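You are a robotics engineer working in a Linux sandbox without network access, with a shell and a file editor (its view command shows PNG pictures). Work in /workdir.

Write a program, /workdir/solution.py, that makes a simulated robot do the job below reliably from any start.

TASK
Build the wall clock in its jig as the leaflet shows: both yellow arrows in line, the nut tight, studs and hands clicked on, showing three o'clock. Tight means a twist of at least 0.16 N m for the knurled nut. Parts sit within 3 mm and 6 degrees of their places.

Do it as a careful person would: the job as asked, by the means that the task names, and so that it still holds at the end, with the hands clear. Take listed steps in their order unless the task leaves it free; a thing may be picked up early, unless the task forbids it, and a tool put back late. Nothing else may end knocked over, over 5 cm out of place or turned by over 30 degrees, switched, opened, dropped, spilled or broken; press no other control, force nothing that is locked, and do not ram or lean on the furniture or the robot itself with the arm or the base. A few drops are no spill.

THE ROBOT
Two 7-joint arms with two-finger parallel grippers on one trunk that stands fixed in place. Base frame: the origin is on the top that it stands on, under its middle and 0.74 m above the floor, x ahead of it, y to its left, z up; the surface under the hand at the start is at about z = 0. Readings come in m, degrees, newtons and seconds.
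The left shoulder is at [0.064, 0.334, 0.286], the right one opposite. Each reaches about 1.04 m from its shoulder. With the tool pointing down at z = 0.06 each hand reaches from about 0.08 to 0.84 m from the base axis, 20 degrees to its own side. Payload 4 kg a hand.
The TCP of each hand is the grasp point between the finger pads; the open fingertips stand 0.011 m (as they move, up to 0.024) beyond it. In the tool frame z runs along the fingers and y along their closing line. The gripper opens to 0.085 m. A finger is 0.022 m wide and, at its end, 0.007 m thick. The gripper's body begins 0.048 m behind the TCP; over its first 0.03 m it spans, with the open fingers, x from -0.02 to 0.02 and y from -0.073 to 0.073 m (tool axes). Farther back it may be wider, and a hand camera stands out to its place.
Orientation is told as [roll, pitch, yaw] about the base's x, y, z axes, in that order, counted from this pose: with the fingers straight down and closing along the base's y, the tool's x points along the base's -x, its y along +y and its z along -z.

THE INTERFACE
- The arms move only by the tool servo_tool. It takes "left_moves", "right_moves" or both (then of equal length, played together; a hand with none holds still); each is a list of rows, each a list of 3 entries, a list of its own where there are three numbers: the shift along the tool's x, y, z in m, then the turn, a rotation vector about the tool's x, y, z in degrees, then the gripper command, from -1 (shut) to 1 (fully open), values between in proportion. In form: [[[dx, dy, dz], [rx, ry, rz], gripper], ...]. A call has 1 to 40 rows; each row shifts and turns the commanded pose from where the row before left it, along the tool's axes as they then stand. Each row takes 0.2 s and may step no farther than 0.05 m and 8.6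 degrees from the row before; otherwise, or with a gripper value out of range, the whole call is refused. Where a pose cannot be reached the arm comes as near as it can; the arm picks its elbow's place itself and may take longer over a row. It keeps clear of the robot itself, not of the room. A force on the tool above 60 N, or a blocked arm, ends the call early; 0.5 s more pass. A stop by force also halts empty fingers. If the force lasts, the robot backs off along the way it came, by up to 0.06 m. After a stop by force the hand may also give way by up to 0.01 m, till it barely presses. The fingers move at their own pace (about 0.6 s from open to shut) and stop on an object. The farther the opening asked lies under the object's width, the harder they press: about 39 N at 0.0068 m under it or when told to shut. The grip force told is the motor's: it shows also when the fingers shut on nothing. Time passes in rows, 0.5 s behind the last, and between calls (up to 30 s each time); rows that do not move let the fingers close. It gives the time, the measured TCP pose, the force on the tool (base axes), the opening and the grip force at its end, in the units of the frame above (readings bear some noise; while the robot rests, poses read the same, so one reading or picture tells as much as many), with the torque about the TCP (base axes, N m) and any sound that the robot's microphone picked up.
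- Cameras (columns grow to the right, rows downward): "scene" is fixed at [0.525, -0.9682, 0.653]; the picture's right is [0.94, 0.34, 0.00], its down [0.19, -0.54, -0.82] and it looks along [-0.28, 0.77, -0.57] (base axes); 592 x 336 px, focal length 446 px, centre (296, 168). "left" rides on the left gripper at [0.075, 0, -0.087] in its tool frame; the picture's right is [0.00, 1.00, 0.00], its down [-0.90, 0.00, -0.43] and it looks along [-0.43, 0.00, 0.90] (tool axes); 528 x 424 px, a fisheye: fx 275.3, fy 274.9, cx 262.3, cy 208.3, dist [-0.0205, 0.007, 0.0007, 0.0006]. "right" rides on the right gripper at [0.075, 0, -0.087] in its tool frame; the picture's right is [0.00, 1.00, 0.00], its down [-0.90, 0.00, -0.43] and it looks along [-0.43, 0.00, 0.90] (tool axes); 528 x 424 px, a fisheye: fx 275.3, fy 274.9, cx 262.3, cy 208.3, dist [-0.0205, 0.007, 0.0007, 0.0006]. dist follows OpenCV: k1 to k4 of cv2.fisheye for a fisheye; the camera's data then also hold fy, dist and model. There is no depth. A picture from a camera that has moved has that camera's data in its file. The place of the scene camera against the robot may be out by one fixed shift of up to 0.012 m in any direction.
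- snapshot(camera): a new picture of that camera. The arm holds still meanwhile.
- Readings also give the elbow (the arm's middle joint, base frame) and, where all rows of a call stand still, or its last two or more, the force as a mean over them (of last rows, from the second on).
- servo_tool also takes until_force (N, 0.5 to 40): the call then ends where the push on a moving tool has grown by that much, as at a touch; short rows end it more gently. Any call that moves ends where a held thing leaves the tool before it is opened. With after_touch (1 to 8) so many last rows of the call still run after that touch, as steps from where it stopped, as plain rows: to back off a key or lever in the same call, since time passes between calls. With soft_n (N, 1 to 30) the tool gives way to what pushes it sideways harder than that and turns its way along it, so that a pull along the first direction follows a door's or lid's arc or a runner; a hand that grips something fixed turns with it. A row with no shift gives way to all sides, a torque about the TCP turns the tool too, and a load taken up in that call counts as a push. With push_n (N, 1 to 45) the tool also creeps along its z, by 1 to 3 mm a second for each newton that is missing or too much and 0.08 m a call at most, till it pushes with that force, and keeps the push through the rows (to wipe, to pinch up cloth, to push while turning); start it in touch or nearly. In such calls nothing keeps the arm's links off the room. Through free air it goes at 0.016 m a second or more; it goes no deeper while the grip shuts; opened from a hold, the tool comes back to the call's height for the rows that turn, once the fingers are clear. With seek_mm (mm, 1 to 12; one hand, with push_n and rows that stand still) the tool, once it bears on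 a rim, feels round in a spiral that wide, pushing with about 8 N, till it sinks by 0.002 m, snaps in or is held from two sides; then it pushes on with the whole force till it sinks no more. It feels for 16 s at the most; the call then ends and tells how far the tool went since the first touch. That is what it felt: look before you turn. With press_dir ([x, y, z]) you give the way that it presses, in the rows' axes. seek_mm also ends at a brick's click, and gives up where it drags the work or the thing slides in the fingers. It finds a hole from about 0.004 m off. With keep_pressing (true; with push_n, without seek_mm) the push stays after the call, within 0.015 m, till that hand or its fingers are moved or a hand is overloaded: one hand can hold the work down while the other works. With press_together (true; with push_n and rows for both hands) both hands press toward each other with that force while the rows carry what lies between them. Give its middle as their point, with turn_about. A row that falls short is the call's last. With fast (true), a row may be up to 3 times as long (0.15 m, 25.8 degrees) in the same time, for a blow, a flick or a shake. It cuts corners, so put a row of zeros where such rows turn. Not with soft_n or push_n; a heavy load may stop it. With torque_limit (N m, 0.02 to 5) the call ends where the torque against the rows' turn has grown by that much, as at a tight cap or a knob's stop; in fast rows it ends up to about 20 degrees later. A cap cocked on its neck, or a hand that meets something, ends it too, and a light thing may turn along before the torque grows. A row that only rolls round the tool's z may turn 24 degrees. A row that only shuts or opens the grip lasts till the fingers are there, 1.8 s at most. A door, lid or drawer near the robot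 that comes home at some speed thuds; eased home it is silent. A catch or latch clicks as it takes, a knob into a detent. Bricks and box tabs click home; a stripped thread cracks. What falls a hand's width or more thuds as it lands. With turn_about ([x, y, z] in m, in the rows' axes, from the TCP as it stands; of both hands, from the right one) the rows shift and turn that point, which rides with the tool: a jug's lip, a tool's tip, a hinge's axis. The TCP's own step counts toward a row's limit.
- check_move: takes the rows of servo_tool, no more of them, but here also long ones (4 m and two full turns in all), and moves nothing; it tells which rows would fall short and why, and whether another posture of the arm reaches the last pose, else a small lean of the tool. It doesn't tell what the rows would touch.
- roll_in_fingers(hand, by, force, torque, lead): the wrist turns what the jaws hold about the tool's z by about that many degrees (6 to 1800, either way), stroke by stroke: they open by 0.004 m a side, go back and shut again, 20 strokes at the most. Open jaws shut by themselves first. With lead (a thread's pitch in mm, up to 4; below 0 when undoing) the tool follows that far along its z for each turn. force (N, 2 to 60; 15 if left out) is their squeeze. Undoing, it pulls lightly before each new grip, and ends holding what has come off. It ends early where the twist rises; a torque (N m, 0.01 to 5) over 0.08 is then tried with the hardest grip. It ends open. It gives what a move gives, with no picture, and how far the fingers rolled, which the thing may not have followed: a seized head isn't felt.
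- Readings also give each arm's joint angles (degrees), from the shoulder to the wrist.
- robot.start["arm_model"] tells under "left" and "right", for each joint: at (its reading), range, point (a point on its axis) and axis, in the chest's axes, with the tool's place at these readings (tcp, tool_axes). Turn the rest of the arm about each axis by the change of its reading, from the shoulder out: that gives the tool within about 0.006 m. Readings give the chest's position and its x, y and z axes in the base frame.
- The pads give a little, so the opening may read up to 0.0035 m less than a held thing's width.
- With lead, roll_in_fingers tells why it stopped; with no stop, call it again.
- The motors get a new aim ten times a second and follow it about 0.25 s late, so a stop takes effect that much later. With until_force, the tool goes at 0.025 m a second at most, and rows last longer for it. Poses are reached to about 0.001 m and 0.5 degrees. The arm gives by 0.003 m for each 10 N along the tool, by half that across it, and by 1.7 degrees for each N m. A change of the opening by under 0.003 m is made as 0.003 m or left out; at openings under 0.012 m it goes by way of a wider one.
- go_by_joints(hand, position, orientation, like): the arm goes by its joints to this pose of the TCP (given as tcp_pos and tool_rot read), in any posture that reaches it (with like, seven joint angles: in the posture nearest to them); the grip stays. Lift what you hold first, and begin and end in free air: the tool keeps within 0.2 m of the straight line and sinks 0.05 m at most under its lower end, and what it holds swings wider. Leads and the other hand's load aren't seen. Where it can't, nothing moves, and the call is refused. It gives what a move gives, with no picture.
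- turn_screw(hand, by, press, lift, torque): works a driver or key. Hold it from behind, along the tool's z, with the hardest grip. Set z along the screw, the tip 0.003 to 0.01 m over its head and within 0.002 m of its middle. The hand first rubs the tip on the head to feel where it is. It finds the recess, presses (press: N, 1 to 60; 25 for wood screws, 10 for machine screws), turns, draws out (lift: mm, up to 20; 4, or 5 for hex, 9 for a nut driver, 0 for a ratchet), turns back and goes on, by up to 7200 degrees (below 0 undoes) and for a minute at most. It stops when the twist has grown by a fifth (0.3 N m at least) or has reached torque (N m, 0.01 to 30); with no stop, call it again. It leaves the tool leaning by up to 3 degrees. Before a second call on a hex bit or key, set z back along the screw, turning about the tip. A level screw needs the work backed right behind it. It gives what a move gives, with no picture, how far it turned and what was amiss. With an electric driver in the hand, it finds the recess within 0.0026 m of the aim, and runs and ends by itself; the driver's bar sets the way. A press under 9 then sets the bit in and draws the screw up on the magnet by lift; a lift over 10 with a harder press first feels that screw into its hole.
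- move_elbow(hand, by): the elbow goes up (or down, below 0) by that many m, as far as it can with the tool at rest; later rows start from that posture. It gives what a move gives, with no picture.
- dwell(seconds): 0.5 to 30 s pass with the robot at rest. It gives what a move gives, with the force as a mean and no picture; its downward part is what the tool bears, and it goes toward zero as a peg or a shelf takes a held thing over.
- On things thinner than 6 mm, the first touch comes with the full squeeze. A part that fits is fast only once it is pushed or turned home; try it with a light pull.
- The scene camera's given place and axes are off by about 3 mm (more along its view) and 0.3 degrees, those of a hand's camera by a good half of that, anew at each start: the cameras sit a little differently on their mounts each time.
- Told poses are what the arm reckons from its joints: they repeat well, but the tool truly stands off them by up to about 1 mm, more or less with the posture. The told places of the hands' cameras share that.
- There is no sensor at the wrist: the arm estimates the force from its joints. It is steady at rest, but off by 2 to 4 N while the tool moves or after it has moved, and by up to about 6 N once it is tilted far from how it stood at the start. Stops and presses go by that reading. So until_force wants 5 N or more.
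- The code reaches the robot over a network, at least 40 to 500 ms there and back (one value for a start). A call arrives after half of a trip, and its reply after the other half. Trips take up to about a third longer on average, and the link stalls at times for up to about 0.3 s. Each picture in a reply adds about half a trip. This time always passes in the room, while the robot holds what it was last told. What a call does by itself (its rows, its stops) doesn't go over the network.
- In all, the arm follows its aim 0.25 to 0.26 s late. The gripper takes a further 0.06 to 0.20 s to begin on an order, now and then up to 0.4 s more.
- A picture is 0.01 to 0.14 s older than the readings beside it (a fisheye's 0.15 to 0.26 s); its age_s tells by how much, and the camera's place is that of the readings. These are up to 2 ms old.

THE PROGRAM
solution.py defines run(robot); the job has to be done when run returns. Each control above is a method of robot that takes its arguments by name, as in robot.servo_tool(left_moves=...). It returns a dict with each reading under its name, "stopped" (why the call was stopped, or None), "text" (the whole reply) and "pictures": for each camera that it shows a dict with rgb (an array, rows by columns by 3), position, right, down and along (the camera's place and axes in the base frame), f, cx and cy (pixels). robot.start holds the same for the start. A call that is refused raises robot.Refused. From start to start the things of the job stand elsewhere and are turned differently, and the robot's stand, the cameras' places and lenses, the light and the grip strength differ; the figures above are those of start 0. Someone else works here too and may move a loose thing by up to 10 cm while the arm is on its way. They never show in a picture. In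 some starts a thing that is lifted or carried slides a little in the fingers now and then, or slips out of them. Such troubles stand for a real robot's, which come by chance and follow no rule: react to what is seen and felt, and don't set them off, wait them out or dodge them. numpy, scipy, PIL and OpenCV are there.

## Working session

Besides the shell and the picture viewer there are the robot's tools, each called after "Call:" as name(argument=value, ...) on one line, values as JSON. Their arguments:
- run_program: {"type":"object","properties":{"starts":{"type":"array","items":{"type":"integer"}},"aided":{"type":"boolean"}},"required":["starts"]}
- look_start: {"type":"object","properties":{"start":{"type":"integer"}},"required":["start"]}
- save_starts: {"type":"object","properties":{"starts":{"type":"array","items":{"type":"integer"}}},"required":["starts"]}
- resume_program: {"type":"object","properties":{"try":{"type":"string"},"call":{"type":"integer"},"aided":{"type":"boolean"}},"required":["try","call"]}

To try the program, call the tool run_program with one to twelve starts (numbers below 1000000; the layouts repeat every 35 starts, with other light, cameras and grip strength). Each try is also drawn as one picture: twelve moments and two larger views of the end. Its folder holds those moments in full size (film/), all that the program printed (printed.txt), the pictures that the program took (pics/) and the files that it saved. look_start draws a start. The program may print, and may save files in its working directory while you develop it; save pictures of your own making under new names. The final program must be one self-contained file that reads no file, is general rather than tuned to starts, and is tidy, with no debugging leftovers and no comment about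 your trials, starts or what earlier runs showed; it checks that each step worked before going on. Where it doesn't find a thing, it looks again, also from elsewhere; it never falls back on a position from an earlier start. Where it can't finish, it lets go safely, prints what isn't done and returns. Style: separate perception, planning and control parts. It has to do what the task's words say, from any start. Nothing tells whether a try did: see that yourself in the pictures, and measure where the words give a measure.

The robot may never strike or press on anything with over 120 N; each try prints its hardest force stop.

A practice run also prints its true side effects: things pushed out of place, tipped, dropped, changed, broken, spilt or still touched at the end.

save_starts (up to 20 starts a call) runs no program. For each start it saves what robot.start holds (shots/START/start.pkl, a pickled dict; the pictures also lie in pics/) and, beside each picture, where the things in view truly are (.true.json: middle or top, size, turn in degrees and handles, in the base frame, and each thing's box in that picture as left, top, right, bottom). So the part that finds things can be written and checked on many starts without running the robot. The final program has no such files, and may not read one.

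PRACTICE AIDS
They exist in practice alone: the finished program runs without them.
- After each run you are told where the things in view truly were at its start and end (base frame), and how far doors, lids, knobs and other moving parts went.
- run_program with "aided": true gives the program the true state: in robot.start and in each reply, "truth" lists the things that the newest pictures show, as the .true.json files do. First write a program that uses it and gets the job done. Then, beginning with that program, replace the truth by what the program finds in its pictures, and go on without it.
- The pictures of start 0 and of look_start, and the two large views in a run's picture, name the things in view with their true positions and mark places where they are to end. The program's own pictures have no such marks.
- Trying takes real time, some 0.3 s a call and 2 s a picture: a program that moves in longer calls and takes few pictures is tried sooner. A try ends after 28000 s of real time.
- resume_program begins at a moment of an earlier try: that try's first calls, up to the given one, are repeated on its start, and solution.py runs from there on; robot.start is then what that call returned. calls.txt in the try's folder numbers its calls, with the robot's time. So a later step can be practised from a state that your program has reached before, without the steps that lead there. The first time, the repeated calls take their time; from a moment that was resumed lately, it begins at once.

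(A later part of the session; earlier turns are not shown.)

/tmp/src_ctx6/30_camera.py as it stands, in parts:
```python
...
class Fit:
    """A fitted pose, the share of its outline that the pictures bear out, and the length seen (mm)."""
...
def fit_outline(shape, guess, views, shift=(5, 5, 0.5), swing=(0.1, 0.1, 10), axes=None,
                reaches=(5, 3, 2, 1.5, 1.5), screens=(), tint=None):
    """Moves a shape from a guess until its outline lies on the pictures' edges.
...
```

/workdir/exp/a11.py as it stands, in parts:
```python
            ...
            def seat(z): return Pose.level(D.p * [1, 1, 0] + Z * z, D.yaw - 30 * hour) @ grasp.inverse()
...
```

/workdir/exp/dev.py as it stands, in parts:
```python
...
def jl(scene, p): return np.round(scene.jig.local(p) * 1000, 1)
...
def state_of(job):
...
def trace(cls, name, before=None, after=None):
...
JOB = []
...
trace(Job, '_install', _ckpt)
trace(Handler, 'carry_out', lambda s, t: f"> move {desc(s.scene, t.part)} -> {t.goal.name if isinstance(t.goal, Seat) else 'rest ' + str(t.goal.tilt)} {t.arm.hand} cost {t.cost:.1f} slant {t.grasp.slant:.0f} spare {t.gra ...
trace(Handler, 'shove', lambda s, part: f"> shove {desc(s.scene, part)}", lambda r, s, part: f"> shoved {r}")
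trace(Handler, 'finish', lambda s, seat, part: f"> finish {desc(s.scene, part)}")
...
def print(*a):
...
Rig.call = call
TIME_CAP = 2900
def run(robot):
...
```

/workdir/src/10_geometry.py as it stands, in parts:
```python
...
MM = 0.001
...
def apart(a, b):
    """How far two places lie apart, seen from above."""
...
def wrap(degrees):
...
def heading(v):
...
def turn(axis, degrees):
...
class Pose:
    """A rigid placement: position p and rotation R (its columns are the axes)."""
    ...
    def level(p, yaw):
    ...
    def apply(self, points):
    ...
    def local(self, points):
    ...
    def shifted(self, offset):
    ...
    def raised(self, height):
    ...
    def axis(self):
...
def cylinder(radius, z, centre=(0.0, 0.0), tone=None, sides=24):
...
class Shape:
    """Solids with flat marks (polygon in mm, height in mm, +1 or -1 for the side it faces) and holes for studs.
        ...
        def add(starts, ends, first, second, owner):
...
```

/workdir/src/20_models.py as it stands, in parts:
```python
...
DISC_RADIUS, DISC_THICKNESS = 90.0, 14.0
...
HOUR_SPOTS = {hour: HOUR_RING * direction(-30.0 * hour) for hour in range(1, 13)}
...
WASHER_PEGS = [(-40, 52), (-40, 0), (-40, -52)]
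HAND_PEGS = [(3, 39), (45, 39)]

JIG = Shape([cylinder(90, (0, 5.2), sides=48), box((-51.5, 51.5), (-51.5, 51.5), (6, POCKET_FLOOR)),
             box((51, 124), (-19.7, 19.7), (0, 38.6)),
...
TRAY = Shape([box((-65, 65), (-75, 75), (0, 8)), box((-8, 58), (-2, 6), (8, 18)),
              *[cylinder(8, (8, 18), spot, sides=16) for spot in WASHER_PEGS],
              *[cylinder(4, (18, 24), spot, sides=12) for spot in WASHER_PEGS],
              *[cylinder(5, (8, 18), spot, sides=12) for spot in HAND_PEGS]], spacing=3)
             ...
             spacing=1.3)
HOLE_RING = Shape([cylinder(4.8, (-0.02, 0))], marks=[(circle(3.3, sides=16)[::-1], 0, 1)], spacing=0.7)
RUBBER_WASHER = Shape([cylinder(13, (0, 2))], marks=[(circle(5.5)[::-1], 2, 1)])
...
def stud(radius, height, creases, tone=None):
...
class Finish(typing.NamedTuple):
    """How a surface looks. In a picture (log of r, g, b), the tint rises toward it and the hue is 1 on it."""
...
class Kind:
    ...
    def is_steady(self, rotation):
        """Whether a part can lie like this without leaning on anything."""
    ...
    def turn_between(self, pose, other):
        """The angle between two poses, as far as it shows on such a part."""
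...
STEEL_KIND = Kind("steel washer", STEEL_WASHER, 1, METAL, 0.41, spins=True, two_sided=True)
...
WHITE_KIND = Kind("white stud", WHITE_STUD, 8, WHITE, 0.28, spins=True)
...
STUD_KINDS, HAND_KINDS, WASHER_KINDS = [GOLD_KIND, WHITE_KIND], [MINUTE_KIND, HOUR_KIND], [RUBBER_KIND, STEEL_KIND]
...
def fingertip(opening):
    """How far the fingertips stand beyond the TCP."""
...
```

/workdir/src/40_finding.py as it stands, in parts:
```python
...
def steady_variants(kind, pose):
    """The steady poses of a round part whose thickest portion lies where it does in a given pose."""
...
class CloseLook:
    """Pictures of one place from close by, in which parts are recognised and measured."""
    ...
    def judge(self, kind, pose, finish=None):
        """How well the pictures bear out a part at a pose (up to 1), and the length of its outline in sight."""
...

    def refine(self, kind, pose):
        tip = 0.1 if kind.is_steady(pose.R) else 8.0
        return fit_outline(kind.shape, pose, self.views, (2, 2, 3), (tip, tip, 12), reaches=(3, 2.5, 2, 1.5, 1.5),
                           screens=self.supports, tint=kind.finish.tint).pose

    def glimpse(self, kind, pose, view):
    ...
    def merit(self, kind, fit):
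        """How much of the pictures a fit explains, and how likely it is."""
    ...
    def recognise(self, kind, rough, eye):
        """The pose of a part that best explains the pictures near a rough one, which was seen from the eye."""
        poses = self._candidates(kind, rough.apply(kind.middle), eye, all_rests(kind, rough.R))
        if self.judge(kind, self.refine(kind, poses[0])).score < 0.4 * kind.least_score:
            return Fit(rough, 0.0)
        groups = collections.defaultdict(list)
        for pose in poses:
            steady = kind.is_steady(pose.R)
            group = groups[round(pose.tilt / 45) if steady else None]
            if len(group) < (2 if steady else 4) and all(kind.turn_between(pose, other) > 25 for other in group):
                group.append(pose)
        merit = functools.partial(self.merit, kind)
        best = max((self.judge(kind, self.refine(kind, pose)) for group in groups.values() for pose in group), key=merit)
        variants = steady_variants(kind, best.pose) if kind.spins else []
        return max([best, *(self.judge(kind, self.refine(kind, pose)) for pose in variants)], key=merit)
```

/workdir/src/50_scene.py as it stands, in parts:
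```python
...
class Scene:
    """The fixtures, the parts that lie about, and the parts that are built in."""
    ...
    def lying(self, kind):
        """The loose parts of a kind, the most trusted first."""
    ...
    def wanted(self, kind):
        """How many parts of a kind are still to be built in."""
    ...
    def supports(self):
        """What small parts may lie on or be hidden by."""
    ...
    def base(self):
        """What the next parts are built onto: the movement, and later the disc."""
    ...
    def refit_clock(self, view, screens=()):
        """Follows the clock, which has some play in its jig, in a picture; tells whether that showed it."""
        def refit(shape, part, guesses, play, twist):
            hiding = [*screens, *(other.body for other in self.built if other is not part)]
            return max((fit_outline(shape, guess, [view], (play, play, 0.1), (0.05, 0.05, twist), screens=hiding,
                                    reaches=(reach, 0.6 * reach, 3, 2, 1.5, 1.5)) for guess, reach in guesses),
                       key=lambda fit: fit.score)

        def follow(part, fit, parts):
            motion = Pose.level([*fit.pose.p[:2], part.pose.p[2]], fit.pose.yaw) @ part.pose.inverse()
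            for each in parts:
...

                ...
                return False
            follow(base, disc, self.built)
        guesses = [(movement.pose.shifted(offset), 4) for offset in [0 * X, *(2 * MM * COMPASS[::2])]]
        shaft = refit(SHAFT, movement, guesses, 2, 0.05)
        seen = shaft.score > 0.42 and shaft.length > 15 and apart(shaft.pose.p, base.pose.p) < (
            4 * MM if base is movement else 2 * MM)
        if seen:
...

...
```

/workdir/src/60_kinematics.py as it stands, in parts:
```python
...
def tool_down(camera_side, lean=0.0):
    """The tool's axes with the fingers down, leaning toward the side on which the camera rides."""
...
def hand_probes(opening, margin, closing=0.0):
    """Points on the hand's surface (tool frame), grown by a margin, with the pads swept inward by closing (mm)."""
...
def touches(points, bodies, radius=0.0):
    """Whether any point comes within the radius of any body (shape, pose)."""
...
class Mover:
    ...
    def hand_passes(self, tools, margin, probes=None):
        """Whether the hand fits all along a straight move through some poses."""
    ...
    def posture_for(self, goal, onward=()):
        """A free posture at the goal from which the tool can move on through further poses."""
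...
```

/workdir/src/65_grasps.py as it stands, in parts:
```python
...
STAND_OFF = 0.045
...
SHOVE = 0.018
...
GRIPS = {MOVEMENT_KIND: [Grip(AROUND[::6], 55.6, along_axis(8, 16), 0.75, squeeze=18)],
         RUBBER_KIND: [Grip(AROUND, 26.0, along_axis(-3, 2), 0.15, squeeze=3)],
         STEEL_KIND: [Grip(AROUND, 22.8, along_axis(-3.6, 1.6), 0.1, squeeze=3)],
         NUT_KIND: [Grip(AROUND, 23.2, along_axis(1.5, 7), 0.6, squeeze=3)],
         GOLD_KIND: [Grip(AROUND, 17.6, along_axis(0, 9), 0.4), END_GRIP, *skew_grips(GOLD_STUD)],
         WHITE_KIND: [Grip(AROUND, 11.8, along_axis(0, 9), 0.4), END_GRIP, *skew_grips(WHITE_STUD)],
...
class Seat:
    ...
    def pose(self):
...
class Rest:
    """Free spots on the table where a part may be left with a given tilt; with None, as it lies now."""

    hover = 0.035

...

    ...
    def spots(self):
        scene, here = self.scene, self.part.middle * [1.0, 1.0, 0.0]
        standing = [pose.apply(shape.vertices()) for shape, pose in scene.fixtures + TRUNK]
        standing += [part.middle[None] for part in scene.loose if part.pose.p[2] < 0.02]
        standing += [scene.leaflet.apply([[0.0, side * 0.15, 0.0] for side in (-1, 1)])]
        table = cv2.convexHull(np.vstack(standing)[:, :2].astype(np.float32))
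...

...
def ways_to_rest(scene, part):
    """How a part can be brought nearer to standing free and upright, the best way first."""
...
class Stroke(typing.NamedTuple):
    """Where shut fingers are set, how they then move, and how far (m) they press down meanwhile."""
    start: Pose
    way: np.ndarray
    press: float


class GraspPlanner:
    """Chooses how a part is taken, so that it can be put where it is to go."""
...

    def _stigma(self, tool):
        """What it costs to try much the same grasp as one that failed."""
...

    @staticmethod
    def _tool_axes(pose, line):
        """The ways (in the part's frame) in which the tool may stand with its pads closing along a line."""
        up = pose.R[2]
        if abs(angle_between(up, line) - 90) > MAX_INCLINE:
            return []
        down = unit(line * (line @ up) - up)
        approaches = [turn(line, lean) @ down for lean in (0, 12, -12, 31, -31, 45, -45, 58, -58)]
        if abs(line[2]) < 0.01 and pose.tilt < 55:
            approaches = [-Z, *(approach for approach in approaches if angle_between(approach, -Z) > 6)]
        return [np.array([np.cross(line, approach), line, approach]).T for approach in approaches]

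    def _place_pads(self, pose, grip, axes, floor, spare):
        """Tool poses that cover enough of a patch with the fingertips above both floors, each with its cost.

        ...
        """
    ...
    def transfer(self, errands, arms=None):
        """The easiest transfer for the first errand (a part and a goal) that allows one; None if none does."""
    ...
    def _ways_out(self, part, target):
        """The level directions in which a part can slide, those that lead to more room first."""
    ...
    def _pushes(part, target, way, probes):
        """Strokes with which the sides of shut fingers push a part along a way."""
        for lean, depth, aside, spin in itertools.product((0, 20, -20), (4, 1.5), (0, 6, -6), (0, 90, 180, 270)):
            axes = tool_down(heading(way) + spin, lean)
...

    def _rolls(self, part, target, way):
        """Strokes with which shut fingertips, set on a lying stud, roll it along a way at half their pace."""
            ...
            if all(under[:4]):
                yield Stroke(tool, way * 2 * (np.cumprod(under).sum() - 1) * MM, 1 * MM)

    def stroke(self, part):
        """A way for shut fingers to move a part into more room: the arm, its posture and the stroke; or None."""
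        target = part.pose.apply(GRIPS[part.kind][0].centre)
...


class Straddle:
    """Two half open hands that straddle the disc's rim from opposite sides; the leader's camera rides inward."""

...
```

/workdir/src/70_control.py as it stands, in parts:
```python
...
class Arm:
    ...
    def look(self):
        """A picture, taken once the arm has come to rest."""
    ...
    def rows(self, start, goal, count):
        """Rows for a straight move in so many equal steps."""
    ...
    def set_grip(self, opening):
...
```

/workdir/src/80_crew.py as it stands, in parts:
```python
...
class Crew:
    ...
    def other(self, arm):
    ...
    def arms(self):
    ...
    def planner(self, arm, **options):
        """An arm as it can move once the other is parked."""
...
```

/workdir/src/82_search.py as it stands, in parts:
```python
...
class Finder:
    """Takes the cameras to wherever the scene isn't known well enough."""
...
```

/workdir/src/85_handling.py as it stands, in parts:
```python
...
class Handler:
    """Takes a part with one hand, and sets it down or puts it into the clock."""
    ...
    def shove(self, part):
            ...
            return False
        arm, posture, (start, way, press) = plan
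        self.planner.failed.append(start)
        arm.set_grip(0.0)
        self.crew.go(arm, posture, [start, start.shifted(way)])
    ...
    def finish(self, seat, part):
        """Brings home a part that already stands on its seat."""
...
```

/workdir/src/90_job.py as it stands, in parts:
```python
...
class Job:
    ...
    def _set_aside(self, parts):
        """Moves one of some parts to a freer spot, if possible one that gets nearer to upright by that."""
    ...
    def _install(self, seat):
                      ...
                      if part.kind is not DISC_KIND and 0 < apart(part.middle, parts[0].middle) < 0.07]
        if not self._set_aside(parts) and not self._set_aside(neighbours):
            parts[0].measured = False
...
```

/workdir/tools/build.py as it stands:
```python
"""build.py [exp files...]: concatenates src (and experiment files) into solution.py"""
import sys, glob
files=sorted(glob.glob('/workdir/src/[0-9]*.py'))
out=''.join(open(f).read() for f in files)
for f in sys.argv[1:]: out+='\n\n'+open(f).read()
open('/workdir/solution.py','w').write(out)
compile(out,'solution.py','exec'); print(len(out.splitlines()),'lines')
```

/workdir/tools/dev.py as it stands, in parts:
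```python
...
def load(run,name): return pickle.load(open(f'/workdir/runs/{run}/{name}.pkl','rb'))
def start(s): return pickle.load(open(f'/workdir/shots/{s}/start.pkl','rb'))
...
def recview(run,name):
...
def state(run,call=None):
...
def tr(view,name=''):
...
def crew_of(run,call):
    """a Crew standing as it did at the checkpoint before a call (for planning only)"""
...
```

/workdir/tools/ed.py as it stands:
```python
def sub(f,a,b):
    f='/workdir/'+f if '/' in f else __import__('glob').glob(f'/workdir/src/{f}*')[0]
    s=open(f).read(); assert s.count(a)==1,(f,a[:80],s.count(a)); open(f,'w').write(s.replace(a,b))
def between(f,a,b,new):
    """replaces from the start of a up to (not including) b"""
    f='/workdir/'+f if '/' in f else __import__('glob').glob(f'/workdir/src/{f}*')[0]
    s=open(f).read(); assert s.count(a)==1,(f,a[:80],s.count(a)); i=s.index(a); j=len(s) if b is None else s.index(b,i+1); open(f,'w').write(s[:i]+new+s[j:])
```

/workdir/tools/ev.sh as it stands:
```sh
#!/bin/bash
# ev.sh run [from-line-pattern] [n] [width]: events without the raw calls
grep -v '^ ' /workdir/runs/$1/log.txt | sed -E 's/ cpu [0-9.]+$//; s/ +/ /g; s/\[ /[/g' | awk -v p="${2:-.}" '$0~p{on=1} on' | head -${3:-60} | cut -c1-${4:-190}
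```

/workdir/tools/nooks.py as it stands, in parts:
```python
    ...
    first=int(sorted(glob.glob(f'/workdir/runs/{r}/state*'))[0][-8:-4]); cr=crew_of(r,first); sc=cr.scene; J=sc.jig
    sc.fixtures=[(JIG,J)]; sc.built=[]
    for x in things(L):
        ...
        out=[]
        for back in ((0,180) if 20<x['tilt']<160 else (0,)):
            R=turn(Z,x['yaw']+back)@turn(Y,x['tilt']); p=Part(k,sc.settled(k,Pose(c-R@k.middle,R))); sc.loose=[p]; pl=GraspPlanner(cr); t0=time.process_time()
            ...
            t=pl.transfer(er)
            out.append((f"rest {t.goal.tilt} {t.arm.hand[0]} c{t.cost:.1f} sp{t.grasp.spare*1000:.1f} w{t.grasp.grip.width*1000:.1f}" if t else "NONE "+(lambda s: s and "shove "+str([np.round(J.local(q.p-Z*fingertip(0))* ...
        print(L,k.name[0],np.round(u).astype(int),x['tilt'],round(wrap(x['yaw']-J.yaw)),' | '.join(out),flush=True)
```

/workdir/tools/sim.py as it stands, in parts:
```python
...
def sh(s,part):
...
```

```bash
cd /workdir; python3 - <<'E'
exec(open('/workdir/tools/ed.py').read())
sub('20','''HOLE_RING = Shape(''','''STUD_RING = Shape([cylinder(5.9 if hour % 3 else 8.7, (DISC_THICKNESS, DISC_THICKNESS + 8.8), spot[:2], sides=16)
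                   for hour, spot in HOUR_SPOTS.items()])
HOLE_RING = Shape(''')
sub('50','''            hiding = [*screens, *(other.body for other in self.built if other is not part)]
''','''            hiding = [*screens, *(other.body for other in self.built
                                  if other is not part and not (shape is STUD_RING and other.kind in STUD_KINDS))]
''')
sub('50','''            follow(base, disc, self.built)
''','''            follow(base, disc, self.built)
            studs = None if self.wanted(WHITE_KIND) else refit(STUD_RING, base, [(base.pose, 4), (base.pose, 8)], 0.5, 3)
            if studs and studs.score > 0.35 and studs.length > 80:
                follow(base, studs, self.built)
''')
sub('40','''    def refine(self, kind, pose):
        tip = 0.1 if kind.is_steady(pose.R) else 8.0
        return fit_outline(kind.shape, pose, self.views, (2, 2, 3), (tip, tip, 12), reaches=(3, 2.5, 2, 1.5, 1.5),
                           screens=self.supports, tint=kind.finish.tint).pose
''','''    def refine(self, kind, pose, finish=None):
        tip = 0.1 if kind.is_steady(pose.R) else 8.0
        return fit_outline(kind.shape, pose, self.views, (2, 2, 3), (tip, tip, 12), reaches=(3, 2.5, 2, 1.5, 1.5),
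                           screens=self.supports, tint=(finish or kind.finish).tint).pose
''')
E
OMP_NUM_THREADS=1 python3 /tmp/t4.py | head -4; ls runs/032_start112 | grep -v -E '^(v|state)[0-9]' | tr '\n' ' '
cat > tools/whites.py <<'E'
"""scores of the steady variants (tinted and plain) for every true steady white stud in the close pairs of a run"""
exec(open('/workdir/tools/dev.py').read())
import re
k=WHITE_KIND; PL=Finish(None,k.finish.hue); rows=[]
for s in sys.argv[2:]:
    r=f'032_start{s}'
    if not glob.glob(f'runs/{r}/state*'): continue
    first=int(sorted(glob.glob(f'runs/{r}/state*'))[0][-8:-4]); seen=set()
    for l in open(f'runs/{r}/log.txt',errors='ignore'):
        m=re.match(r"> stock \['(v\d+)', '(v\d+)'\] at \[(.*?)\]",l)
        if not m: continue
        sc=state(r,max(first,int(m[1][1:]))); vs=[recview(r,m[i]) for i in (1,2)]; place=sc.jig.apply(np.array(m[3].split(),float)*MM); look=CloseLook(vs,sc.supports())
        for x in tr(vs[0]):
            c=np.array(x['centre']); key=tuple(np.round(c,3))
            if 'white' not in x['name'] or apart(c,place)>0.05 or c[2]>0.03 or min(abs(x['tilt']-t) for t in (0,90,180))>3 or (key in seen and x['tilt']<170): continue
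            seen.add(key); cand=[]
            for back in ((0,180) if 80<x['tilt']<100 else (0,)):
                R=turn(Z,x['yaw']+back)@turn(Y,90*round(x['tilt']/90)); p=Pose(c-R@k.middle,R); cand.append(look.judge(k,p,PL).score+look.judge(k,p).score); cand[-1]=(cand[-1],p)
            true=max(cand,key=lambda e:e[0])[1]; V=[]
            for p in steady_variants(k,true):
                e=[]
                for F in (k.finish,PL):
                    f=look.judge(k,look.refine(k,p,F),F); e+=[f.score,look.merit(k,f)]
                V.append([k.turn_between(p,true)<20,*e])
            rows.append((s,m[1],x['tilt'],np.array(V,float)))
pickle.dump(rows,open(sys.argv[1],'wb'))
E
export OMP_NUM_THREADS=1; (timeout 550 python3 tools/whites.py /tmp/w1.pkl 105 108 109 110 & timeout 550 python3 tools/whites.py /tmp/w2.pkl 111 112 114 115 116; wait); python3 - <<'E'
import pickle,numpy as np
R=pickle.load(open('/tmp/w1.pkl','rb'))+pickle.load(open('/tmp/w2.pkl','rb')); print(len(R))
for name,f in dict(tint=lambda V:V[:,2],plain=lambda V:V[:,4],sum=lambda V:V[:,2]+V[:,4],mx=lambda V:np.maximum(V[:,2],V[:,4])).items():
    bad=[(s,v,t) for s,v,t,V in R if not V[f(V).argmax(),0]]; print(name,len(bad),bad[:7])
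S=np.array([V[V[:,0].argmax(),[1,3]] for *_,V in R]); print(np.percentile(S,[2,5,10,50],axis=0).round(2).tolist(), np.percentile(S.max(1),[2,5,10]).round(2))
E
```

```text
105 982 ['hour s0.69 L100 yaw -0.2 true 0', 'minu s0.65 L160 yaw 5.4 true 5']
109 909 ['hour s0.69 L105 yaw 5.1 true 5', 'minu s0.67 L160 yaw -1.4 true -1']
112 837 ['hour s0.57 L94 yaw 0.0 true -1', 'minu s0.60 L166 yaw -6.5 true -7']
116 1009 ['hour s0.63 L93 yaw 0.8 true 1', 'minu s0.61 L166 yaw -0.2 true 0']
calls.txt film film.png log.txt pics printed.txt solution.py 164
tint 39 [('105', 'v0546', 90), ('105', 'v0763', 90), ('105', 'v0782', 90), ('105', 'v0836', 90), ('108', 'v0161', 90), ('108', 'v0584', 90), ('108', 'v0614', 90)]
plain 38 [('105', 'v0648', 90), ('105', 'v0763', 90), ('108', 'v0161', 90), ('108', 'v0584', 90), ('108', 'v0614', 90), ('108', 'v0827', 90), ('109', 'v0812', 90)]
sum 36 [('105', 'v0546', 90), ('105', 'v0763', 90), ('105', 'v0782', 90), ('108', 'v0161', 90), ('108', 'v0584', 90), ('108', 'v0614', 90), ('108', 'v0827', 90)]
mx 37 [('105', 'v0546', 90), ('105', 'v0763', 90), ('105', 'v0782', 90), ('108', 'v0161', 90), ('108', 'v0584', 90), ('108', 'v0614', 90), ('108', 'v0827', 90)]
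[[0.0, 0.0], [0.0, 0.0], [0.01, 0.0], [0.47, 0.41]] [0.   0.01 0.02]
```

```bash
cd /workdir; python3 - <<'E'
import pickle,numpy as np
R=pickle.load(open('/tmp/w1.pkl','rb'))+pickle.load(open('/tmp/w2.pkl','rb')); R=[r for r in R if r[3][:,1].max()>0.28]; print(len(R))
cls=[0,90,90,180]
for name,f in dict(tint=lambda V:V[:,2],plain=lambda V:V[:,4],sum=lambda V:V[:,2]+V[:,4],mx=lambda V:np.maximum(V[:,2],V[:,4])).items():
    bad=[(s,v,t) for s,v,t,V in R if abs(cls[f(V).argmax()]-t)>10]; print(name,len(bad),bad[:6], 'flip',sum(not V[f(V).argmax(),0] for s,v,t,V in R)-len(bad))
E
```

```text
111
tint 6 [('105', 'v0782', 90), ('109', 'v0753', 90), ('110', 'v0732', 90), ('111', 'v0810', 90), ('115', 'v0608', 90), ('116', 'v0737', 90)] flip 0
plain 5 [('110', 'v0732', 90), ('111', 'v0810', 90), ('115', 'v0608', 90), ('116', 'v0103', 90), ('116', 'v0737', 90)] flip 1
sum 6 [('105', 'v0782', 90), ('109', 'v0753', 90), ('110', 'v0732', 90), ('111', 'v0810', 90), ('115', 'v0608', 90), ('116', 'v0737', 90)] flip 0
mx 6 [('105', 'v0782', 90), ('109', 'v0753', 90), ('110', 'v0732', 90), ('111', 'v0810', 90), ('115', 'v0608', 90), ('116', 'v0737', 90)] flip 0
```

```bash
cd /workdir; python3 - <<'E'
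exec(open('/workdir/tools/ed.py').read())
sub('40','''        return max([best, *(self.judge(kind, self.refine(kind, pose)) for pose in variants)], key=merit)''',
'''        best = max([best, *(self.judge(kind, self.refine(kind, pose)) for pose in variants)], key=merit)
        return self._right_way_up(kind, best) if kind is WHITE_KIND and abs(best.pose.axis[2]) > 0.99 else best

    def _right_way_up(self, kind, fit):
        """Settles whether a stud stands on its pin or on its head, whose side may look darker than the table."""
        options = [self.judge(kind, self.refine(kind, pose, finish), finish)
                   for pose in (fit.pose, fit.pose @ Pose(2 * kind.middle, turn(X, 180)))
                   for finish in (kind.finish, Finish(None, kind.finish.hue))]
        return Fit(max(options, key=functools.partial(self.merit, kind)).pose, fit.score, fit.length)''')
sub('40','''        if self.judge(kind, self.refine(kind, poses[0])).score < 0.4''','''        if self.judge(kind, self.refine(kind, poses[0])).score < 0.4''')
E
cat > tools/ups.py <<'E'
exec(open('/workdir/tools/dev.py').read())
import re
k=WHITE_KIND; n=0
for s in sys.argv[1:]:
    r=f'032_start{s}'; first=int(sorted(glob.glob(f'runs/{r}/state*'))[0][-8:-4])
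    for l in open(f'runs/{r}/log.txt',errors='ignore'):
        m=re.match(r"> stock \['(v\d+)', '(v\d+)'\] at \[(.*?)\]",l)
        if not m or not re.search(r'white stud@[^;]*tilt (0|180) ',l): continue
        sc=state(r,max(first,int(m[1][1:]))); vs=[recview(r,m[i]) for i in (1,2)]; look=CloseLook(vs,sc.supports())
        for pos,tilt in re.findall(r'white stud@\[(.*?)\] tilt (0|180) ',l):
            p=Pose(sc.jig.apply(np.array(pos.split(),float)*MM),turn(Y,float(tilt)))
            T=[x['tilt'] for x in tr(vs[0]) if 'white' in x['name'] and apart(np.array(x['centre']),p.p)<0.006]
            if not T: continue
            f=look._right_way_up(k,look.judge(k,p)); n+=1
            if abs(f.pose.tilt-T[0])>10 or abs(float(tilt)-T[0])>10: print(s,m[1],'was',tilt,'now',round(f.pose.tilt),'true',T[0])
print(n)
E
export OMP_NUM_THREADS=1; (python3 tools/ups.py 105 108 109 110 & python3 tools/ups.py 111 112 114 115 116; wait); tools/ev.sh 032_start111 . 900 190 | grep -B4 -m1 "no hand gets" | sed -E 's/ tr [0-9.]+//g'
```

```text
111 v0119 was 0 now 0 true 90
> shove white stud@[62.3 -33.9 11.2] tilt 90 yaw -90.0
> shoved False
> shove white stud@[28.8 -101.7 6. ] tilt 90 yaw -5.0
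> shoved False
!! Setback: no hand gets at the white stud. (call 874)Traceback (most recent call last):
  File "/workdir/tools/ups.py", line 11, in <module>
    p=Pose(sc.jig.apply(np.array(pos.split(),float)*MM),turn(Y,float(tilt)))
                        ~~~~~~~~^^^^^^^^^^^^^^^^^^^
ValueError: could not convert string to float: ']'
Traceback (most recent call last):
  File "/workdir/tools/ups.py", line 11, in <module>
    p=Pose(sc.jig.apply(np.array(pos.split(),float)*MM),turn(Y,float(tilt)))
                        ~~~~~~~~^^^^^^^^^^^^^^^^^^^
ValueError: could not convert string to float: ']'
```

```bash
cd /workdir; sed -i 's/white stud@\\\[(\.\*?)\\\] tilt (0|180) /white stud@\\[([^\\]]*)\\] tilt (0|180) /' tools/ups.py; cat > /tmp/t5.py <<'E'
exec(open('/workdir/tools/dev.py').read())
import time
r='032_start111'; cr=crew_of(r,874); sc=cr.scene; J=sc.jig; pl=GraspPlanner(cr)
for p in sc.lying(WHITE_KIND):
    t0=time.process_time(); t=pl.transfer(sorted([(p,rest) for rest in ways_to_rest(sc,p)],key=lambda e:e[1].tilt is None))
    s=None if t else pl.stroke(p)
    print(np.round(J.local(p.middle)*1000), t and (t.goal.tilt,round(t.cost,1),t.grasp.grip.width), s and (np.round(J.local(s[2].start.p)*1000),np.round(J.R.T@s[2].way*1000),s[2].press), round(time.process_time()-t0))
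print([(n,np.round(J.local(p.p)*1000).tolist()) for n,(s,p) in zip('jabc',sc.fixtures)])
E
export OMP_NUM_THREADS=1; (python3 tools/ups.py 105 108 109 110 111 112 114 115 116 & python3 /tmp/t5.py; wait); tools/ev.sh 032_start111 'call 6[0-9][0-9]' 900 150 | grep -E '^(!!|> (move|shove ))' | sed -E 's/ tr [0-9.]+//g; s/white stud/W/g; s/ cost.*spare/ sp/' | tail -32 | head -22
```

```text
108 v0918 was 0 now 180 true 180
108 v0929 was 0 now 180 true 180
108 v0940 was 0 now 180 true 180
108 v1152 was 0 now 180 true 180
108 v1190 was 180 now 0 true 180
110 v0902 was 0 now 0 true 12
111 v0119 was 0 now 0 true 90
116 v0103 was 180 now 180 true 90
71
[ 62. -35.  11.] None None 23
[  30. -102.    6.] None (array([  53., -104.,   31.]), array([-21.,  -0.,  -0.]), 0.0) 21
[('j', [0.0, 0.0, 0.0]), ('a', [78.0, -187.0, 0.0]), ('b', [-59.0, -197.0, 0.0]), ('c', [60.0, 216.0, 0.0])]
> move W@[158.6 24.8 6. ] tilt 90 yaw -101.5 -> rest None left sp 6.0 w 15.5
> move W@[-85.4 125.1 5.9] tilt 90 yaw 155.6 -> rest 0 left sp 6.0 w 11.8
> move W@[-88.1 125.5 6.5] tilt 0 yaw -115.1 -> stud at 7 left sp 6.0 w 11.8
> move W@[-148.9 -53.1 5.9] tilt 90 yaw -17.8 -> rest None left sp 6.0 w 11.8
> move W@[-171.9 -13.7 5.9] tilt 90 yaw -85.1 -> rest 0 right sp 6.0 w 11.8
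!! Setback: the right arm didn't get through: stopped in row 17 (right hand): the held thing left the tool; the commanded pose is now the measured one
> move W@[-133.3 -41.5 5.9] tilt 90 yaw 129.6 -> rest None left sp 6.0 w 15.5
> move W@[-158.6 -2.3 5.9] tilt 90 yaw 117.5 -> rest 0 left sp 6.0 w 11.8
> move W@[-159.2 -3. 6.5] tilt 0 yaw -156.5 -> stud at 8 left sp 6.0 w 11.8
> shove W@[62.3 -33.9 11.2] tilt 90 yaw -90.0
> shove W@[28.8 -101.7 6. ] tilt 90 yaw -5.0
!! Setback: no hand gets at the W. (call 874)
> shove W@[28.8 -101.7 6. ] tilt 90 yaw -5.0
> shove W@[65.5 -39.3 15.9] tilt 154 yaw 168.9
!! Setback: no hand gets at the W. (call 881)
> shove W@[27.9 -102.2 6. ] tilt 90 yaw -5.4
> shove W@[12.3 -161.3 5.9] tilt 47 yaw 78.3
> shove W@[65.5 -39.3 15.9] tilt 154 yaw 168.9
> shove W@[12.3 -161.3 5.9] tilt 47 yaw 78.3
!! Setback: no hand gets at the W. (call 887)
> shove W@[12.3 -161.3 5.9] tilt 47 yaw 78.3
> shove W@[65.5 -39.3 15.9] tilt 154 yaw 168.9
```

```bash
cd /workdir; grep -a "stock.*white stud@\[ *6[2-6]" runs/032_start111/log.txt | grep -a -o -E "^> stock \[[^]]*\]|white stud@\[ *6[2-6][^;]*" | tr '\n' ' ' | cut -c1-400; echo; V=$(grep -a "stock.*white stud@\[ *6[2-6]" runs/032_start111/log.txt | grep -a -o -E "v0[0-9]{3}" | tr -d v | sed -n '1p;2p' | tr '\n' ',' | sed 's/,$//'); python3 tools/see.py 111:63,-35,12:35:$V 111:28,-102,6:45:877,880 | cut -c1-150
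```

```text
> stock ['v0139', 'v0142'] white stud@[ 63.8 -33.2  11.2] tilt 90 yaw -90.8 tr 0.64 cpu 1.4 > stock ['v0187', 'v0190'] white stud@[ 63.8 -33.2  11.2] tilt 90 yaw -90.8 tr 0.64 cpu 0.2 > stock ['v0220', 'v0223'] white stud@[ 63.8 -33.2  11.2] tilt 90 yaw -90.8 tr 0.64 > stock ['v0226', 'v0229'] white stud@[ 62.3 -33.9  11.2] tilt 90 yaw -90.0 tr 0.67 cpu 1.2 > stock ['v0878', 'v0881'] white stud@[ 

032_start111 0139 [('white', [63.5, -34.4, 12.1], 90, 1)]
032_start111 0142 [('white', [63.5, -34.4, 12.1], 90, 1)]Traceback (most recent call last):
  File "/workdir/tools/see.py", line 14, in <module>
    v=recview(r,'v%04d'%int(nm)); ims.append(label(show(v,[(JIG,J)] if os.environ.get('J') else [],c,n,300/(2*n),gamma=0.7),f'{r[-3:]} {nm}'))
  File "<string>", line 52, in recview
  File "<string>", line 6, in load
FileNotFoundError: [Errno 2] No such file or directory: '/workdir/runs/032_start111/v0877.pkl'
```

```bash
cd /workdir; python3 tools/see.py 111:63,-35,12:35:139,142 111:35,-80,6:70:878,881 | cut -c1-150
```

```text
032_start111 139 [('white', [63.5, -34.4, 12.1], 90, 1)]
032_start111 142 [('white', [63.5, -34.4, 12.1], 90, 1)]
032_start111 878 [('white', [30.4, -101.7, 6.1], 90, -95), ('white', [36.7, -64.2, 67.1], 1, -149)]
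032_start111 881 [('white', [30.4, -101.7, 6.1], 90, -95), ('white', [36.7, -64.2, 67.1], 1, -149)]
```

View /workdir/v/a.png

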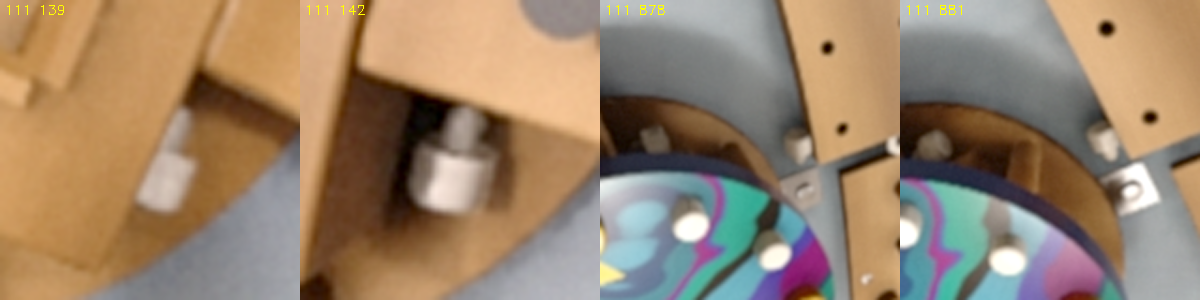

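```bash
cd /workdir; python3 - <<'E'
import json,glob
seen={}
for f in glob.glob('/workdir/shots/6/pics/*.true.json'):
    t=json.load(open(f)); t=t.get('things',t) if isinstance(t,dict) else t
    for x in t: seen[x['name']]=(x.get('centre'),x.get('yaw'),x.get('tilt'))
for k,v in seen.items():
    if 'stud' not in k: print(k[:40],v)
exec(open('/workdir/tools/ed.py').read())
sub('65','itertools.product((0, 20, -20), (4, 1.5), (0, 6, -6), (0, 90, 180, 270))','itertools.product((0, 20, -20), (4, 1.5, -2), (0, 6, -6), (0, 90, 180, 270))')
exec(open('/workdir/tools/dev.py').read())
sc=state('032_start111'); print([(np.round(p.p,3).tolist(),round(p.yaw)) for s,p in sc.fixtures])
E
```

```text
clock movement ([0.123, -0.13, 0.026], -103.0, 0)
rubber washer ([0.356, -0.302, 0.019], -45.0, 0)
poured disc ([0.214, 0.066, 0.057], -20.0, 0)
steel washer ([0.392, -0.339, 0.019], -45.0, 0)
knurled nut ([0.444, -0.36, 0.012], 40.0, 0)
hour hand ([0.409, -0.293, 0.022], -45.0, 0)
minute hand ([0.452, -0.26, 0.02], 135.0, 90)
[([0.324, -0.129, -0.0], 45), ([0.511, -0.207, -0.0], 45), ([0.421, -0.311, -0.0], 45), ([0.214, 0.066, 0.0], 0)]
```

```bash
cd /workdir; sed -i "s/    sc.fixtures=\[(JIG,J)\]; sc.built=\[\]/    sc.built=[]/; s/for back in ((0,180) if 20/for back in ((90,270) if 20/" tools/nooks.py; rm -f /tmp/nk*; export OMP_NUM_THREADS=1 RM=112; (for a in "1 2 6 7 8 12 13 14 16" "17 19 21 23 24 26 31 34"; do timeout 570 python3 tools/nooks.py $a > "/tmp/nk_${a// /_}.txt" 2>&1 & done; wait); cat /tmp/nk_*.txt | grep -E "NONE|sp1.5|sp2|Error" | cut -c1-170; cat /tmp/nk_*.txt | wc -l
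```

```text
17 w [-64   5  12] 90 -145 NONE none 26s | NONE none 30s
21 w [-8 61 12] 90 -4 rest None r c8.5 sp1.5 w14.8 11s | NONE shove [[-14, 65, 17], [5, 76, 17]] 20s
24 g [-20 -68  14] 0 -42 rest 0 l c5.6 sp1.5 w17.6 22s
26 w [21 63 12] 90 90 NONE shove [[17, 65, 17], [13, 80, 17]] 13s | NONE shove [[15, 64, 17], [19, 80, 17]] 14s
31 g [-65  11  14] 0 -35 rest 0 l c6.2 sp1.5 w17.6 25s
2 g [-63 -24  14] 0 -167 rest 0 l c7.1 sp1.5 w17.6 28s
6 w [  16 -102    6] 90 -81 rest None r c6.4 sp3.5 w17.4 5s | rest None r c9.6 sp1.5 w16.6 4s
6 w [ 64 -35  12] 90 1 NONE shove [[64, -35, 17], [83, -46, 17]] 16s | NONE shove [[64, -35, 17], [82, -45, 17]] 15s
8 w [ -9 -60  12] 90 54 NONE shove [[-6, -64, 17], [-9, -75, 17]] 17s | NONE shove [[-6, -64, 17], [-12, -83, 17]] 14s
23
```

```bash
cd /workdir; python3 - <<'E'
exec(open('/workdir/tools/ed.py').read())
between('65','''    @staticmethod
    def _pushes(''','    def _rolls(','''    @staticmethod
    def _pushes(part, target, way):
        """Strokes that push a part along a way: with shut fingers, then with one finger of an open hand."""
        for (opening, finger), lean, depth, aside, spin in itertools.product(
                ((0.0, 0.0), (0.05, 0.0286), (0.05, -0.0286)), (0, 20), (4, 1.5, -2), (0, 6, -6), (0, 90, 180, 270)):
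            axes, probes = tool_down(heading(way) + spin, lean * (1 if spin < 180 else -1)), hand_probes(opening, 1.0)
            tool = Pose(target + np.cross(Z, way) * aside * MM + axes @ [0.0, finger, -fingertip(opening)], axes)
            tool = tool.raised(target[2] - depth * MM - tool.apply(probes)[:, 2].min())
            while touches(tool.apply(probes), [part.body], 1.5 * MM):
                tool = tool.shifted(-way * 2 * MM)
            yield Stroke(tool, way * (SHOVE + 3 * MM), opening)

''')
sub('65','''yield Stroke(tool, way * 2 * (np.cumprod(under).sum() - 1) * MM, 1 * MM)''','''yield Stroke(tool, way * 2 * (np.cumprod(under).sum() - 1) * MM, press=1 * MM)''')
between('65','''        """A way for shut fingers to move a part''','class Straddle','''        """A way to move a part into more room without holding it: the arm, its posture and the stroke; or None."""
        target = part.pose.apply(GRIPS[part.kind][0].centre)
        movers = [(arm, self.crew.planner(arm, but=part)) for arm in self.crew.arms()]
        for strokes, way in itertools.product((self._pushes, self._rolls), self._ways_out(part, target)):
            for stroke in strokes(part, target, way):
                path = [stroke.start.raised(STAND_OFF), stroke.start, stroke.start.shifted(stroke.way)]
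                probes = hand_probes(stroke.opening, 0.8)
                if self._stigma(stroke.start) or not movers[0][1].hand_passes(path[1:], 0.0, probes):
                    continue
                for arm, mover in movers:
                    posture = mover.posture_for(path[0], path[1:]) if mover.hand_passes(path, 0.0, probes) else None
                    if posture is not None:
                        return arm, posture, stroke
        return None


''')
sub('65','''    """Where shut fingers are set, how they then move, and how far (m) they press down meanwhile."""
    start: Pose
    way: np.ndarray
    press: float
''','''    """Where the tool is set, how it then moves, its opening, and how far (m) it presses down meanwhile."""
    start: Pose
    way: np.ndarray
    opening: float = 0.0
    press: float = 0.0
''')
sub('85','(start, way, press) = plan','(start, way, opening, press) = plan')
sub('85','''        self.planner.failed.append(start)
        arm.set_grip(0.0)''','''        self.planner.failed.append(start)
        arm.set_grip(opening)''')
sub('65','''lean * (1 if spin < 180 else -1)), hand''','''lean), hand''')
sub('65','''-0.0286)), (0, 20), (4''','''-0.0286)), (0, 20, -20), (4''')
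E
sed -i 's/and "shove "+/and f"shove o{s[2].opening} p{s[2].press} "+/' tools/nooks.py; rm -f /tmp/nk*; export OMP_NUM_THREADS=1 RM=80; (for a in "17 8" "6 21 26"; do timeout 570 python3 tools/nooks.py $a > "/tmp/nk_${a// /_}.txt" 2>&1 & done; wait); cat /tmp/nk_*.txt | cut -c1-190
```

```text
17 w [-64   5  12] 90 -145 NONE shove o0.05 p0.0 [[-97, -20, 4], [-97, 1, 4]] 18s | NONE shove o0.05 p0.0 [[-94, -17, 4], [-94, 4, 4]] 16s
8 w [ -9 -60  12] 90 54 NONE shove o0.0 p0.0 [[-19, -72, 16], [2, -72, 16]] 29s | NONE shove o0.05 p0.0 [[12, -88, 13], [31, -98, 13]] 24s
6 w [ 64 -35  12] 90 1 NONE shove o0.05 p0.0 [[77, -60, 13], [77, -81, 13]] 19s | NONE shove o0.05 p0.0 [[84, -62, 13], [89, -82, 13]] 18s
21 w [-8 61 12] 90 -4 rest None r c8.5 sp1.5 w14.8 10s | NONE shove o0.05 p0.0 [[-57, 64, 4], [-36, 64, 4]] 29s
26 w [21 63 12] 90 90 NONE shove o0.0 p0.0 [[18, 77, 16], [-3, 77, 16]] 23s | NONE shove o0.05 p0.0 [[55, 68, 13], [35, 74, 13]] 20s
```

```bash
cd /workdir; python3 - <<'E'
exec(open('/workdir/tools/ed.py').read())
sub('65','''            yield Stroke(tool, way * (SHOVE + 3 * MM), opening)
''','''            if touches(tool.shifted(way * 5 * MM).apply(probes), [part.body]):
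                yield Stroke(tool, way * (SHOVE + 3 * MM), opening)
''')
sub('65','''        scene, here = self.scene, self.part.middle * [1.0, 1.0, 0.0]
''','''        scene, here = self.scene, self.part.middle * [1.0, 1.0, 0.0]
        if self.part.kind is STEEL_KIND:
            return [spot for shape, pose in scene.fixtures if shape is TRAY for spot in pose.apply(RAIL_SPOTS)]
''')
sub('65','''    """Free spots on the table where a part may be left with a given tilt; with None, as it lies now."""
''','''    """Free spots where a part may be left with a given tilt; with None, as it lies now.

    They are on the table, but for the steel washer, which is too thin to be taken off a flat top.
    """
''')
sub('20','''HAND_PEGS = [(3, 39), (45, 39)]
''','''HAND_PEGS = [(3, 39), (45, 39)]
RAIL_SPOTS = np.array([(x, 2, 18) for x in (24, 14, 34, 4, 44)]) * MM
''')
sub('90','''        if not self._set_aside(parts) and not self._set_aside(neighbours):''','''        if not any(map(self._set_aside, (neighbours, parts) if seat.kind is STEEL_KIND else (parts, neighbours))):''')
s=open('exp/dev.py').read()
s=s.replace('''trace(Handler, 'carry_out', lambda s, t: f"> move''','''def _save(): pickle.dump(state_of(JOB[0]), open(f'state{JOB[0].crew.rig.robot.n:04d}.pkl', 'wb')); return ''
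trace(Job, '_clear_jig', lambda job: _save() + f"== clear t={job.crew.rig.readings['time_s']:.0f} call {job.crew.rig.robot.n}")
trace(GraspPlanner, 'stroke', None, lambda r, s, part: '> stroke ' + (f"{r[0].hand} from {jl(s.scene, r[2].start.p)} way {np.round(s.scene.jig.R.T @ r[2].way * 1000)} open {r[2].opening} press {r[2].press}" if r else 'none'))
trace(Scene, 'find_hand', None, lambda r, s, k, seat, v: f"> hand {v[0].name} {k.name} score {r.score:.2f} yaw {wrap(r.pose.yaw - seat.yaw):.1f}")
trace(Handler, '_straighten', None, lambda r, *a: f"> straighten {r}")
trace(Handler, 'carry_out', lambda s, t: _save() + f"> move''')
s=s.replace('''lambda s, part: f"> shove {''','''lambda s, part: _save() + f"> shove {''').replace('TIME_CAP = 2900','TIME_CAP = 3100')
open('exp/dev.py','w').write(s)
E
cat tools/sim.py | cut -c1-210 | head -50
```

```text
"""sim.py RUNINDEX...: the job on a kinematic stand-in with ideal perception (scenes of run 021)"""
exec(open('/workdir/tools/data.py').read())
for f in sorted(glob.glob('/workdir/src/[7-9]*.py')): exec(compile(open(f).read(),f,'exec'))
out={**pickle.load(open('/tmp/t10_0.pkl','rb')),**pickle.load(open('/tmp/t10_1.pkl','rb'))}; KK={k.name:k for k in KN.values()}
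class Fake:
    class Refused(Exception): pass
    def __init__(s,st):
        s.start=start(st); s.d=dict(s.start); s.c={h:Chain(s.start,h) for h in('left','right')}
        s.q={h:np.array(s.start[h+'_joint angles']) for h in s.c}; s.n=0; s.rolls=0; s.ground=lambda P:0*P[:,2]
    def rep(s,**k):
        s.n+=1
        for h in s.c:
            T=s.c[h].forward(s.q[h])[0]; s.d[h+'_tcp_pos']=T.p.tolist(); s.d[h+'_tool_rot']=Rotation.from_matrix(T.R@DOWN).as_euler('xyz',degrees=True).round(1).tolist(); s.d[h+'_joint angles']=s.q[h].tolist()
        return {**s.d,'text':'snap','stopped':None,**k}
    def servo_tool(s,**kw):
        hit=None
        for h in s.c:
            rows=kw.get(h+'_moves')
            if not rows: continue
            T=s.c[h].forward(s.q[h])[0]
            for d,r,g in rows:
                assert np.linalg.norm(d)<=0.05 and np.linalg.norm(r)<=(24 if r[0]==r[1]==0 else 8.6) and len(rows)<=40,(d,r,len(rows))
                T=T@Pose(d,Rotation.from_rotvec(r,degrees=True).as_matrix()); s.d[h+'_width']=(g+1)/2*0.085
                w=s.d[h+'_width']; P=T.apply([[x*.011,y*(w/2+e),fingertip(w)] for x in(-1,1) for y in(-1,1) for e in(0,.0075)]); dz=(s.ground(P)-P[:,2]).max()
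                if 0<dz<.004 and 'until_force' in kw: T=T.raised(dz); hit='touch'
                q=s.c[h].track(s.q[h],T)
                if q is not None: s.q[h]=q
                if hit: break
        s.d['time_s']+=0.9+0.2*len(kw.get('left_moves') or kw.get('right_moves'))
        return s.rep(stopped=hit)
    def go_by_joints(s,hand,position,orientation,like):
        s.d['time_s']+=max(2.6,np.abs(s.q[hand]-like).max()/20); s.q[hand]=np.array(like); return s.rep()
    def roll_in_fingers(s,**k): s.rolls+=1; s.d['time_s']+=30; return s.rep(stopped='twist' if s.rolls>5 else None)
    def __getattr__(s,n): s.d['time_s']+=1; return lambda **k: s.rep()
Arm.holds=lambda s,w:True; Arm.is_laden=True
def stock(s,views,place,radius,hints):
    for p in list(s.loose):
        if apart(p.middle,place)<radius and not p.measured:
            pose=p.pose
            if p.kind in HAND_KINDS and abs(pose.tilt-TOPPLING)<2: pose=Pose.level(pose.p*[1,1,0],pose.yaw)
            f=pose.apply(p.kind.feet); pose=pose.raised(-(f[:,2]-s.ground(f)).min()); s.loose.remove(p); s.loose.append(Part(p.kind,pose,0.8))
Scene.take_stock=stock; Scene.confirm=lambda s,p,v:True; Scene.refit_clock=lambda s,*a:True; Scene.find_on_seat=lambda s,k,p,v:Fit(p,1)
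measure_load=lambda v,l:Fit(l.pose,1); measure_disc=lambda v,p,*a:Fit(p,1)
fit_outline=lambda sh,g,*a,**k:Fit(g.raised(max(0,.052-g.p[2])),1)
Finder._search=lambda *a:None; Handler._press=lambda s,arm,seat,part:s._build_in(part,seat.pose)
_co=Handler.carry_out
def co(s,t):
    g=t.goal; J=s.scene.jig
    if os.environ.get('V'): print(' ',t.part.kind.name,'at',np.round(J.local(t.part.middle)*1000),'tilt %.0f'%t.part.pose.tilt,'->',g.name if isinstance(g,Seat) else f'rest {g.tilt}',t.arm.hand,'cost %.1f slant
    _co(s,t)
```

```bash
cd /workdir; python3 - <<'E'
s=open('tools/sim.py').read()
s=s.replace("Finder._search=lambda","""find_hole=lambda v,seat,sc:seat.p; _yaw=itertools.cycle((6,0)); Scene.find_hand=lambda s,k,p,v:Fit(p@Pose.level(Z*0,next(_yaw)),1)
_sv=Handler.shove
def sv(s,part):
    plan=s.planner.stroke(part); r=_sv(s,part); print('  shove',r)
    if r: part.pose=part.pose.shifted(plan[2].way*(0.5 if plan[2].press else 0.85))
    return r
Handler.shove=sv
_ck=Handler._check; _n=itertools.count()
def ck(s,arm,seat,part,ok):
    if seat.kind in STUD_KINDS and next(_n)==2: return s.finish(seat,part)
    _ck(s,arm,seat,part,ok)
Handler._check=ck
Finder._search=lambda""",1)
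open('tools/sim.py','w').write(s)
E
export OMP_NUM_THREADS=1; (timeout 560 python3 tools/sim.py 21 20 > /tmp/s1.txt 2>&1 & timeout 560 python3 tools/sim.py 1 12 > /tmp/s2.txt 2>&1; wait); tail -n 8 /tmp/s1.txt /tmp/s2.txt | cut -c1-160; python3 tools/build.py exp/rec.py exp/dev.py; python3 tools/smoke.py 2>&1 | tail -3 | cut -c1-200
```

```text
==> /tmp/s1.txt <==
                                and apart(part.middle, self.scene.jig.p) < JIG_SHADOW])
                                ^^^^^^^^^^^^^^^^^^^^^^^^^^^^^^^^^^^^^^^^^^^^^^^^^^^^^^^
  File "/workdir/src/90_job.py", line 40, in _set_aside
    return any(map(self.handler.shove, parts))
  File "/workdir/tools/sim.py", line 66, in sh
    t=time.time(); st=s.planner.stroke(part); print('  shove',part.kind.name,np.round(s.scene.jig.local(part.middle)*1000),'tilt %.0f'%part.pose.tilt,st and np.
                                                                                                                                                                
AttributeError: 'float' object has no attribute 'p'

==> /tmp/s2.txt <==
1 todo [] sim 1219 s, calls 575, cpu 66
Setback: the disc doesn't sit right yet.
12 todo [] sim 1323 s, calls 625, cpu 85
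3080 lines
!! The clock is built. (call 207)
!! END 515.5570465003362 cpu 12.428847763 MB 112
```

```bash
cd /workdir; python3 - <<'E'
L=open('tools/sim.py').read().split('\n')
i=[k for k,l in enumerate(L) if l.startswith('def sh(')][0]
print('\n'.join(l[:100] for l in L[i:i+6]))
j=i+1
while L[j].startswith(' '): j+=1
if 'shove' in L[j]: j+=1
del L[i:j]
open('tools/sim.py','w').write('\n'.join(L))
E
export OMP_NUM_THREADS=1; timeout 560 python3 tools/sim.py 21 2>&1 | tail -n 8 | cut -c1-160
```

```text
def sh(s,part):
    t=time.time(); st=s.planner.stroke(part); print('  shove',part.kind.name,np.round(s.scene.jig.lo
    r=_sh(s,part)
    if r: part.pose=part.pose.shifted(unit(st[2][2].p-st[2][1].p)*SHOVE) if part.kind.spins else Pos
    return r
Handler.shove=sh
  shove True
  shove True
  shove True
  shove True
giving up too many tries
21 todo ['stud at 4', 'stud at 5', 'stud at 7', 'stud at 8', 'hour hand', 'minute hand'] sim 1239 s, calls 601, cpu 265
```

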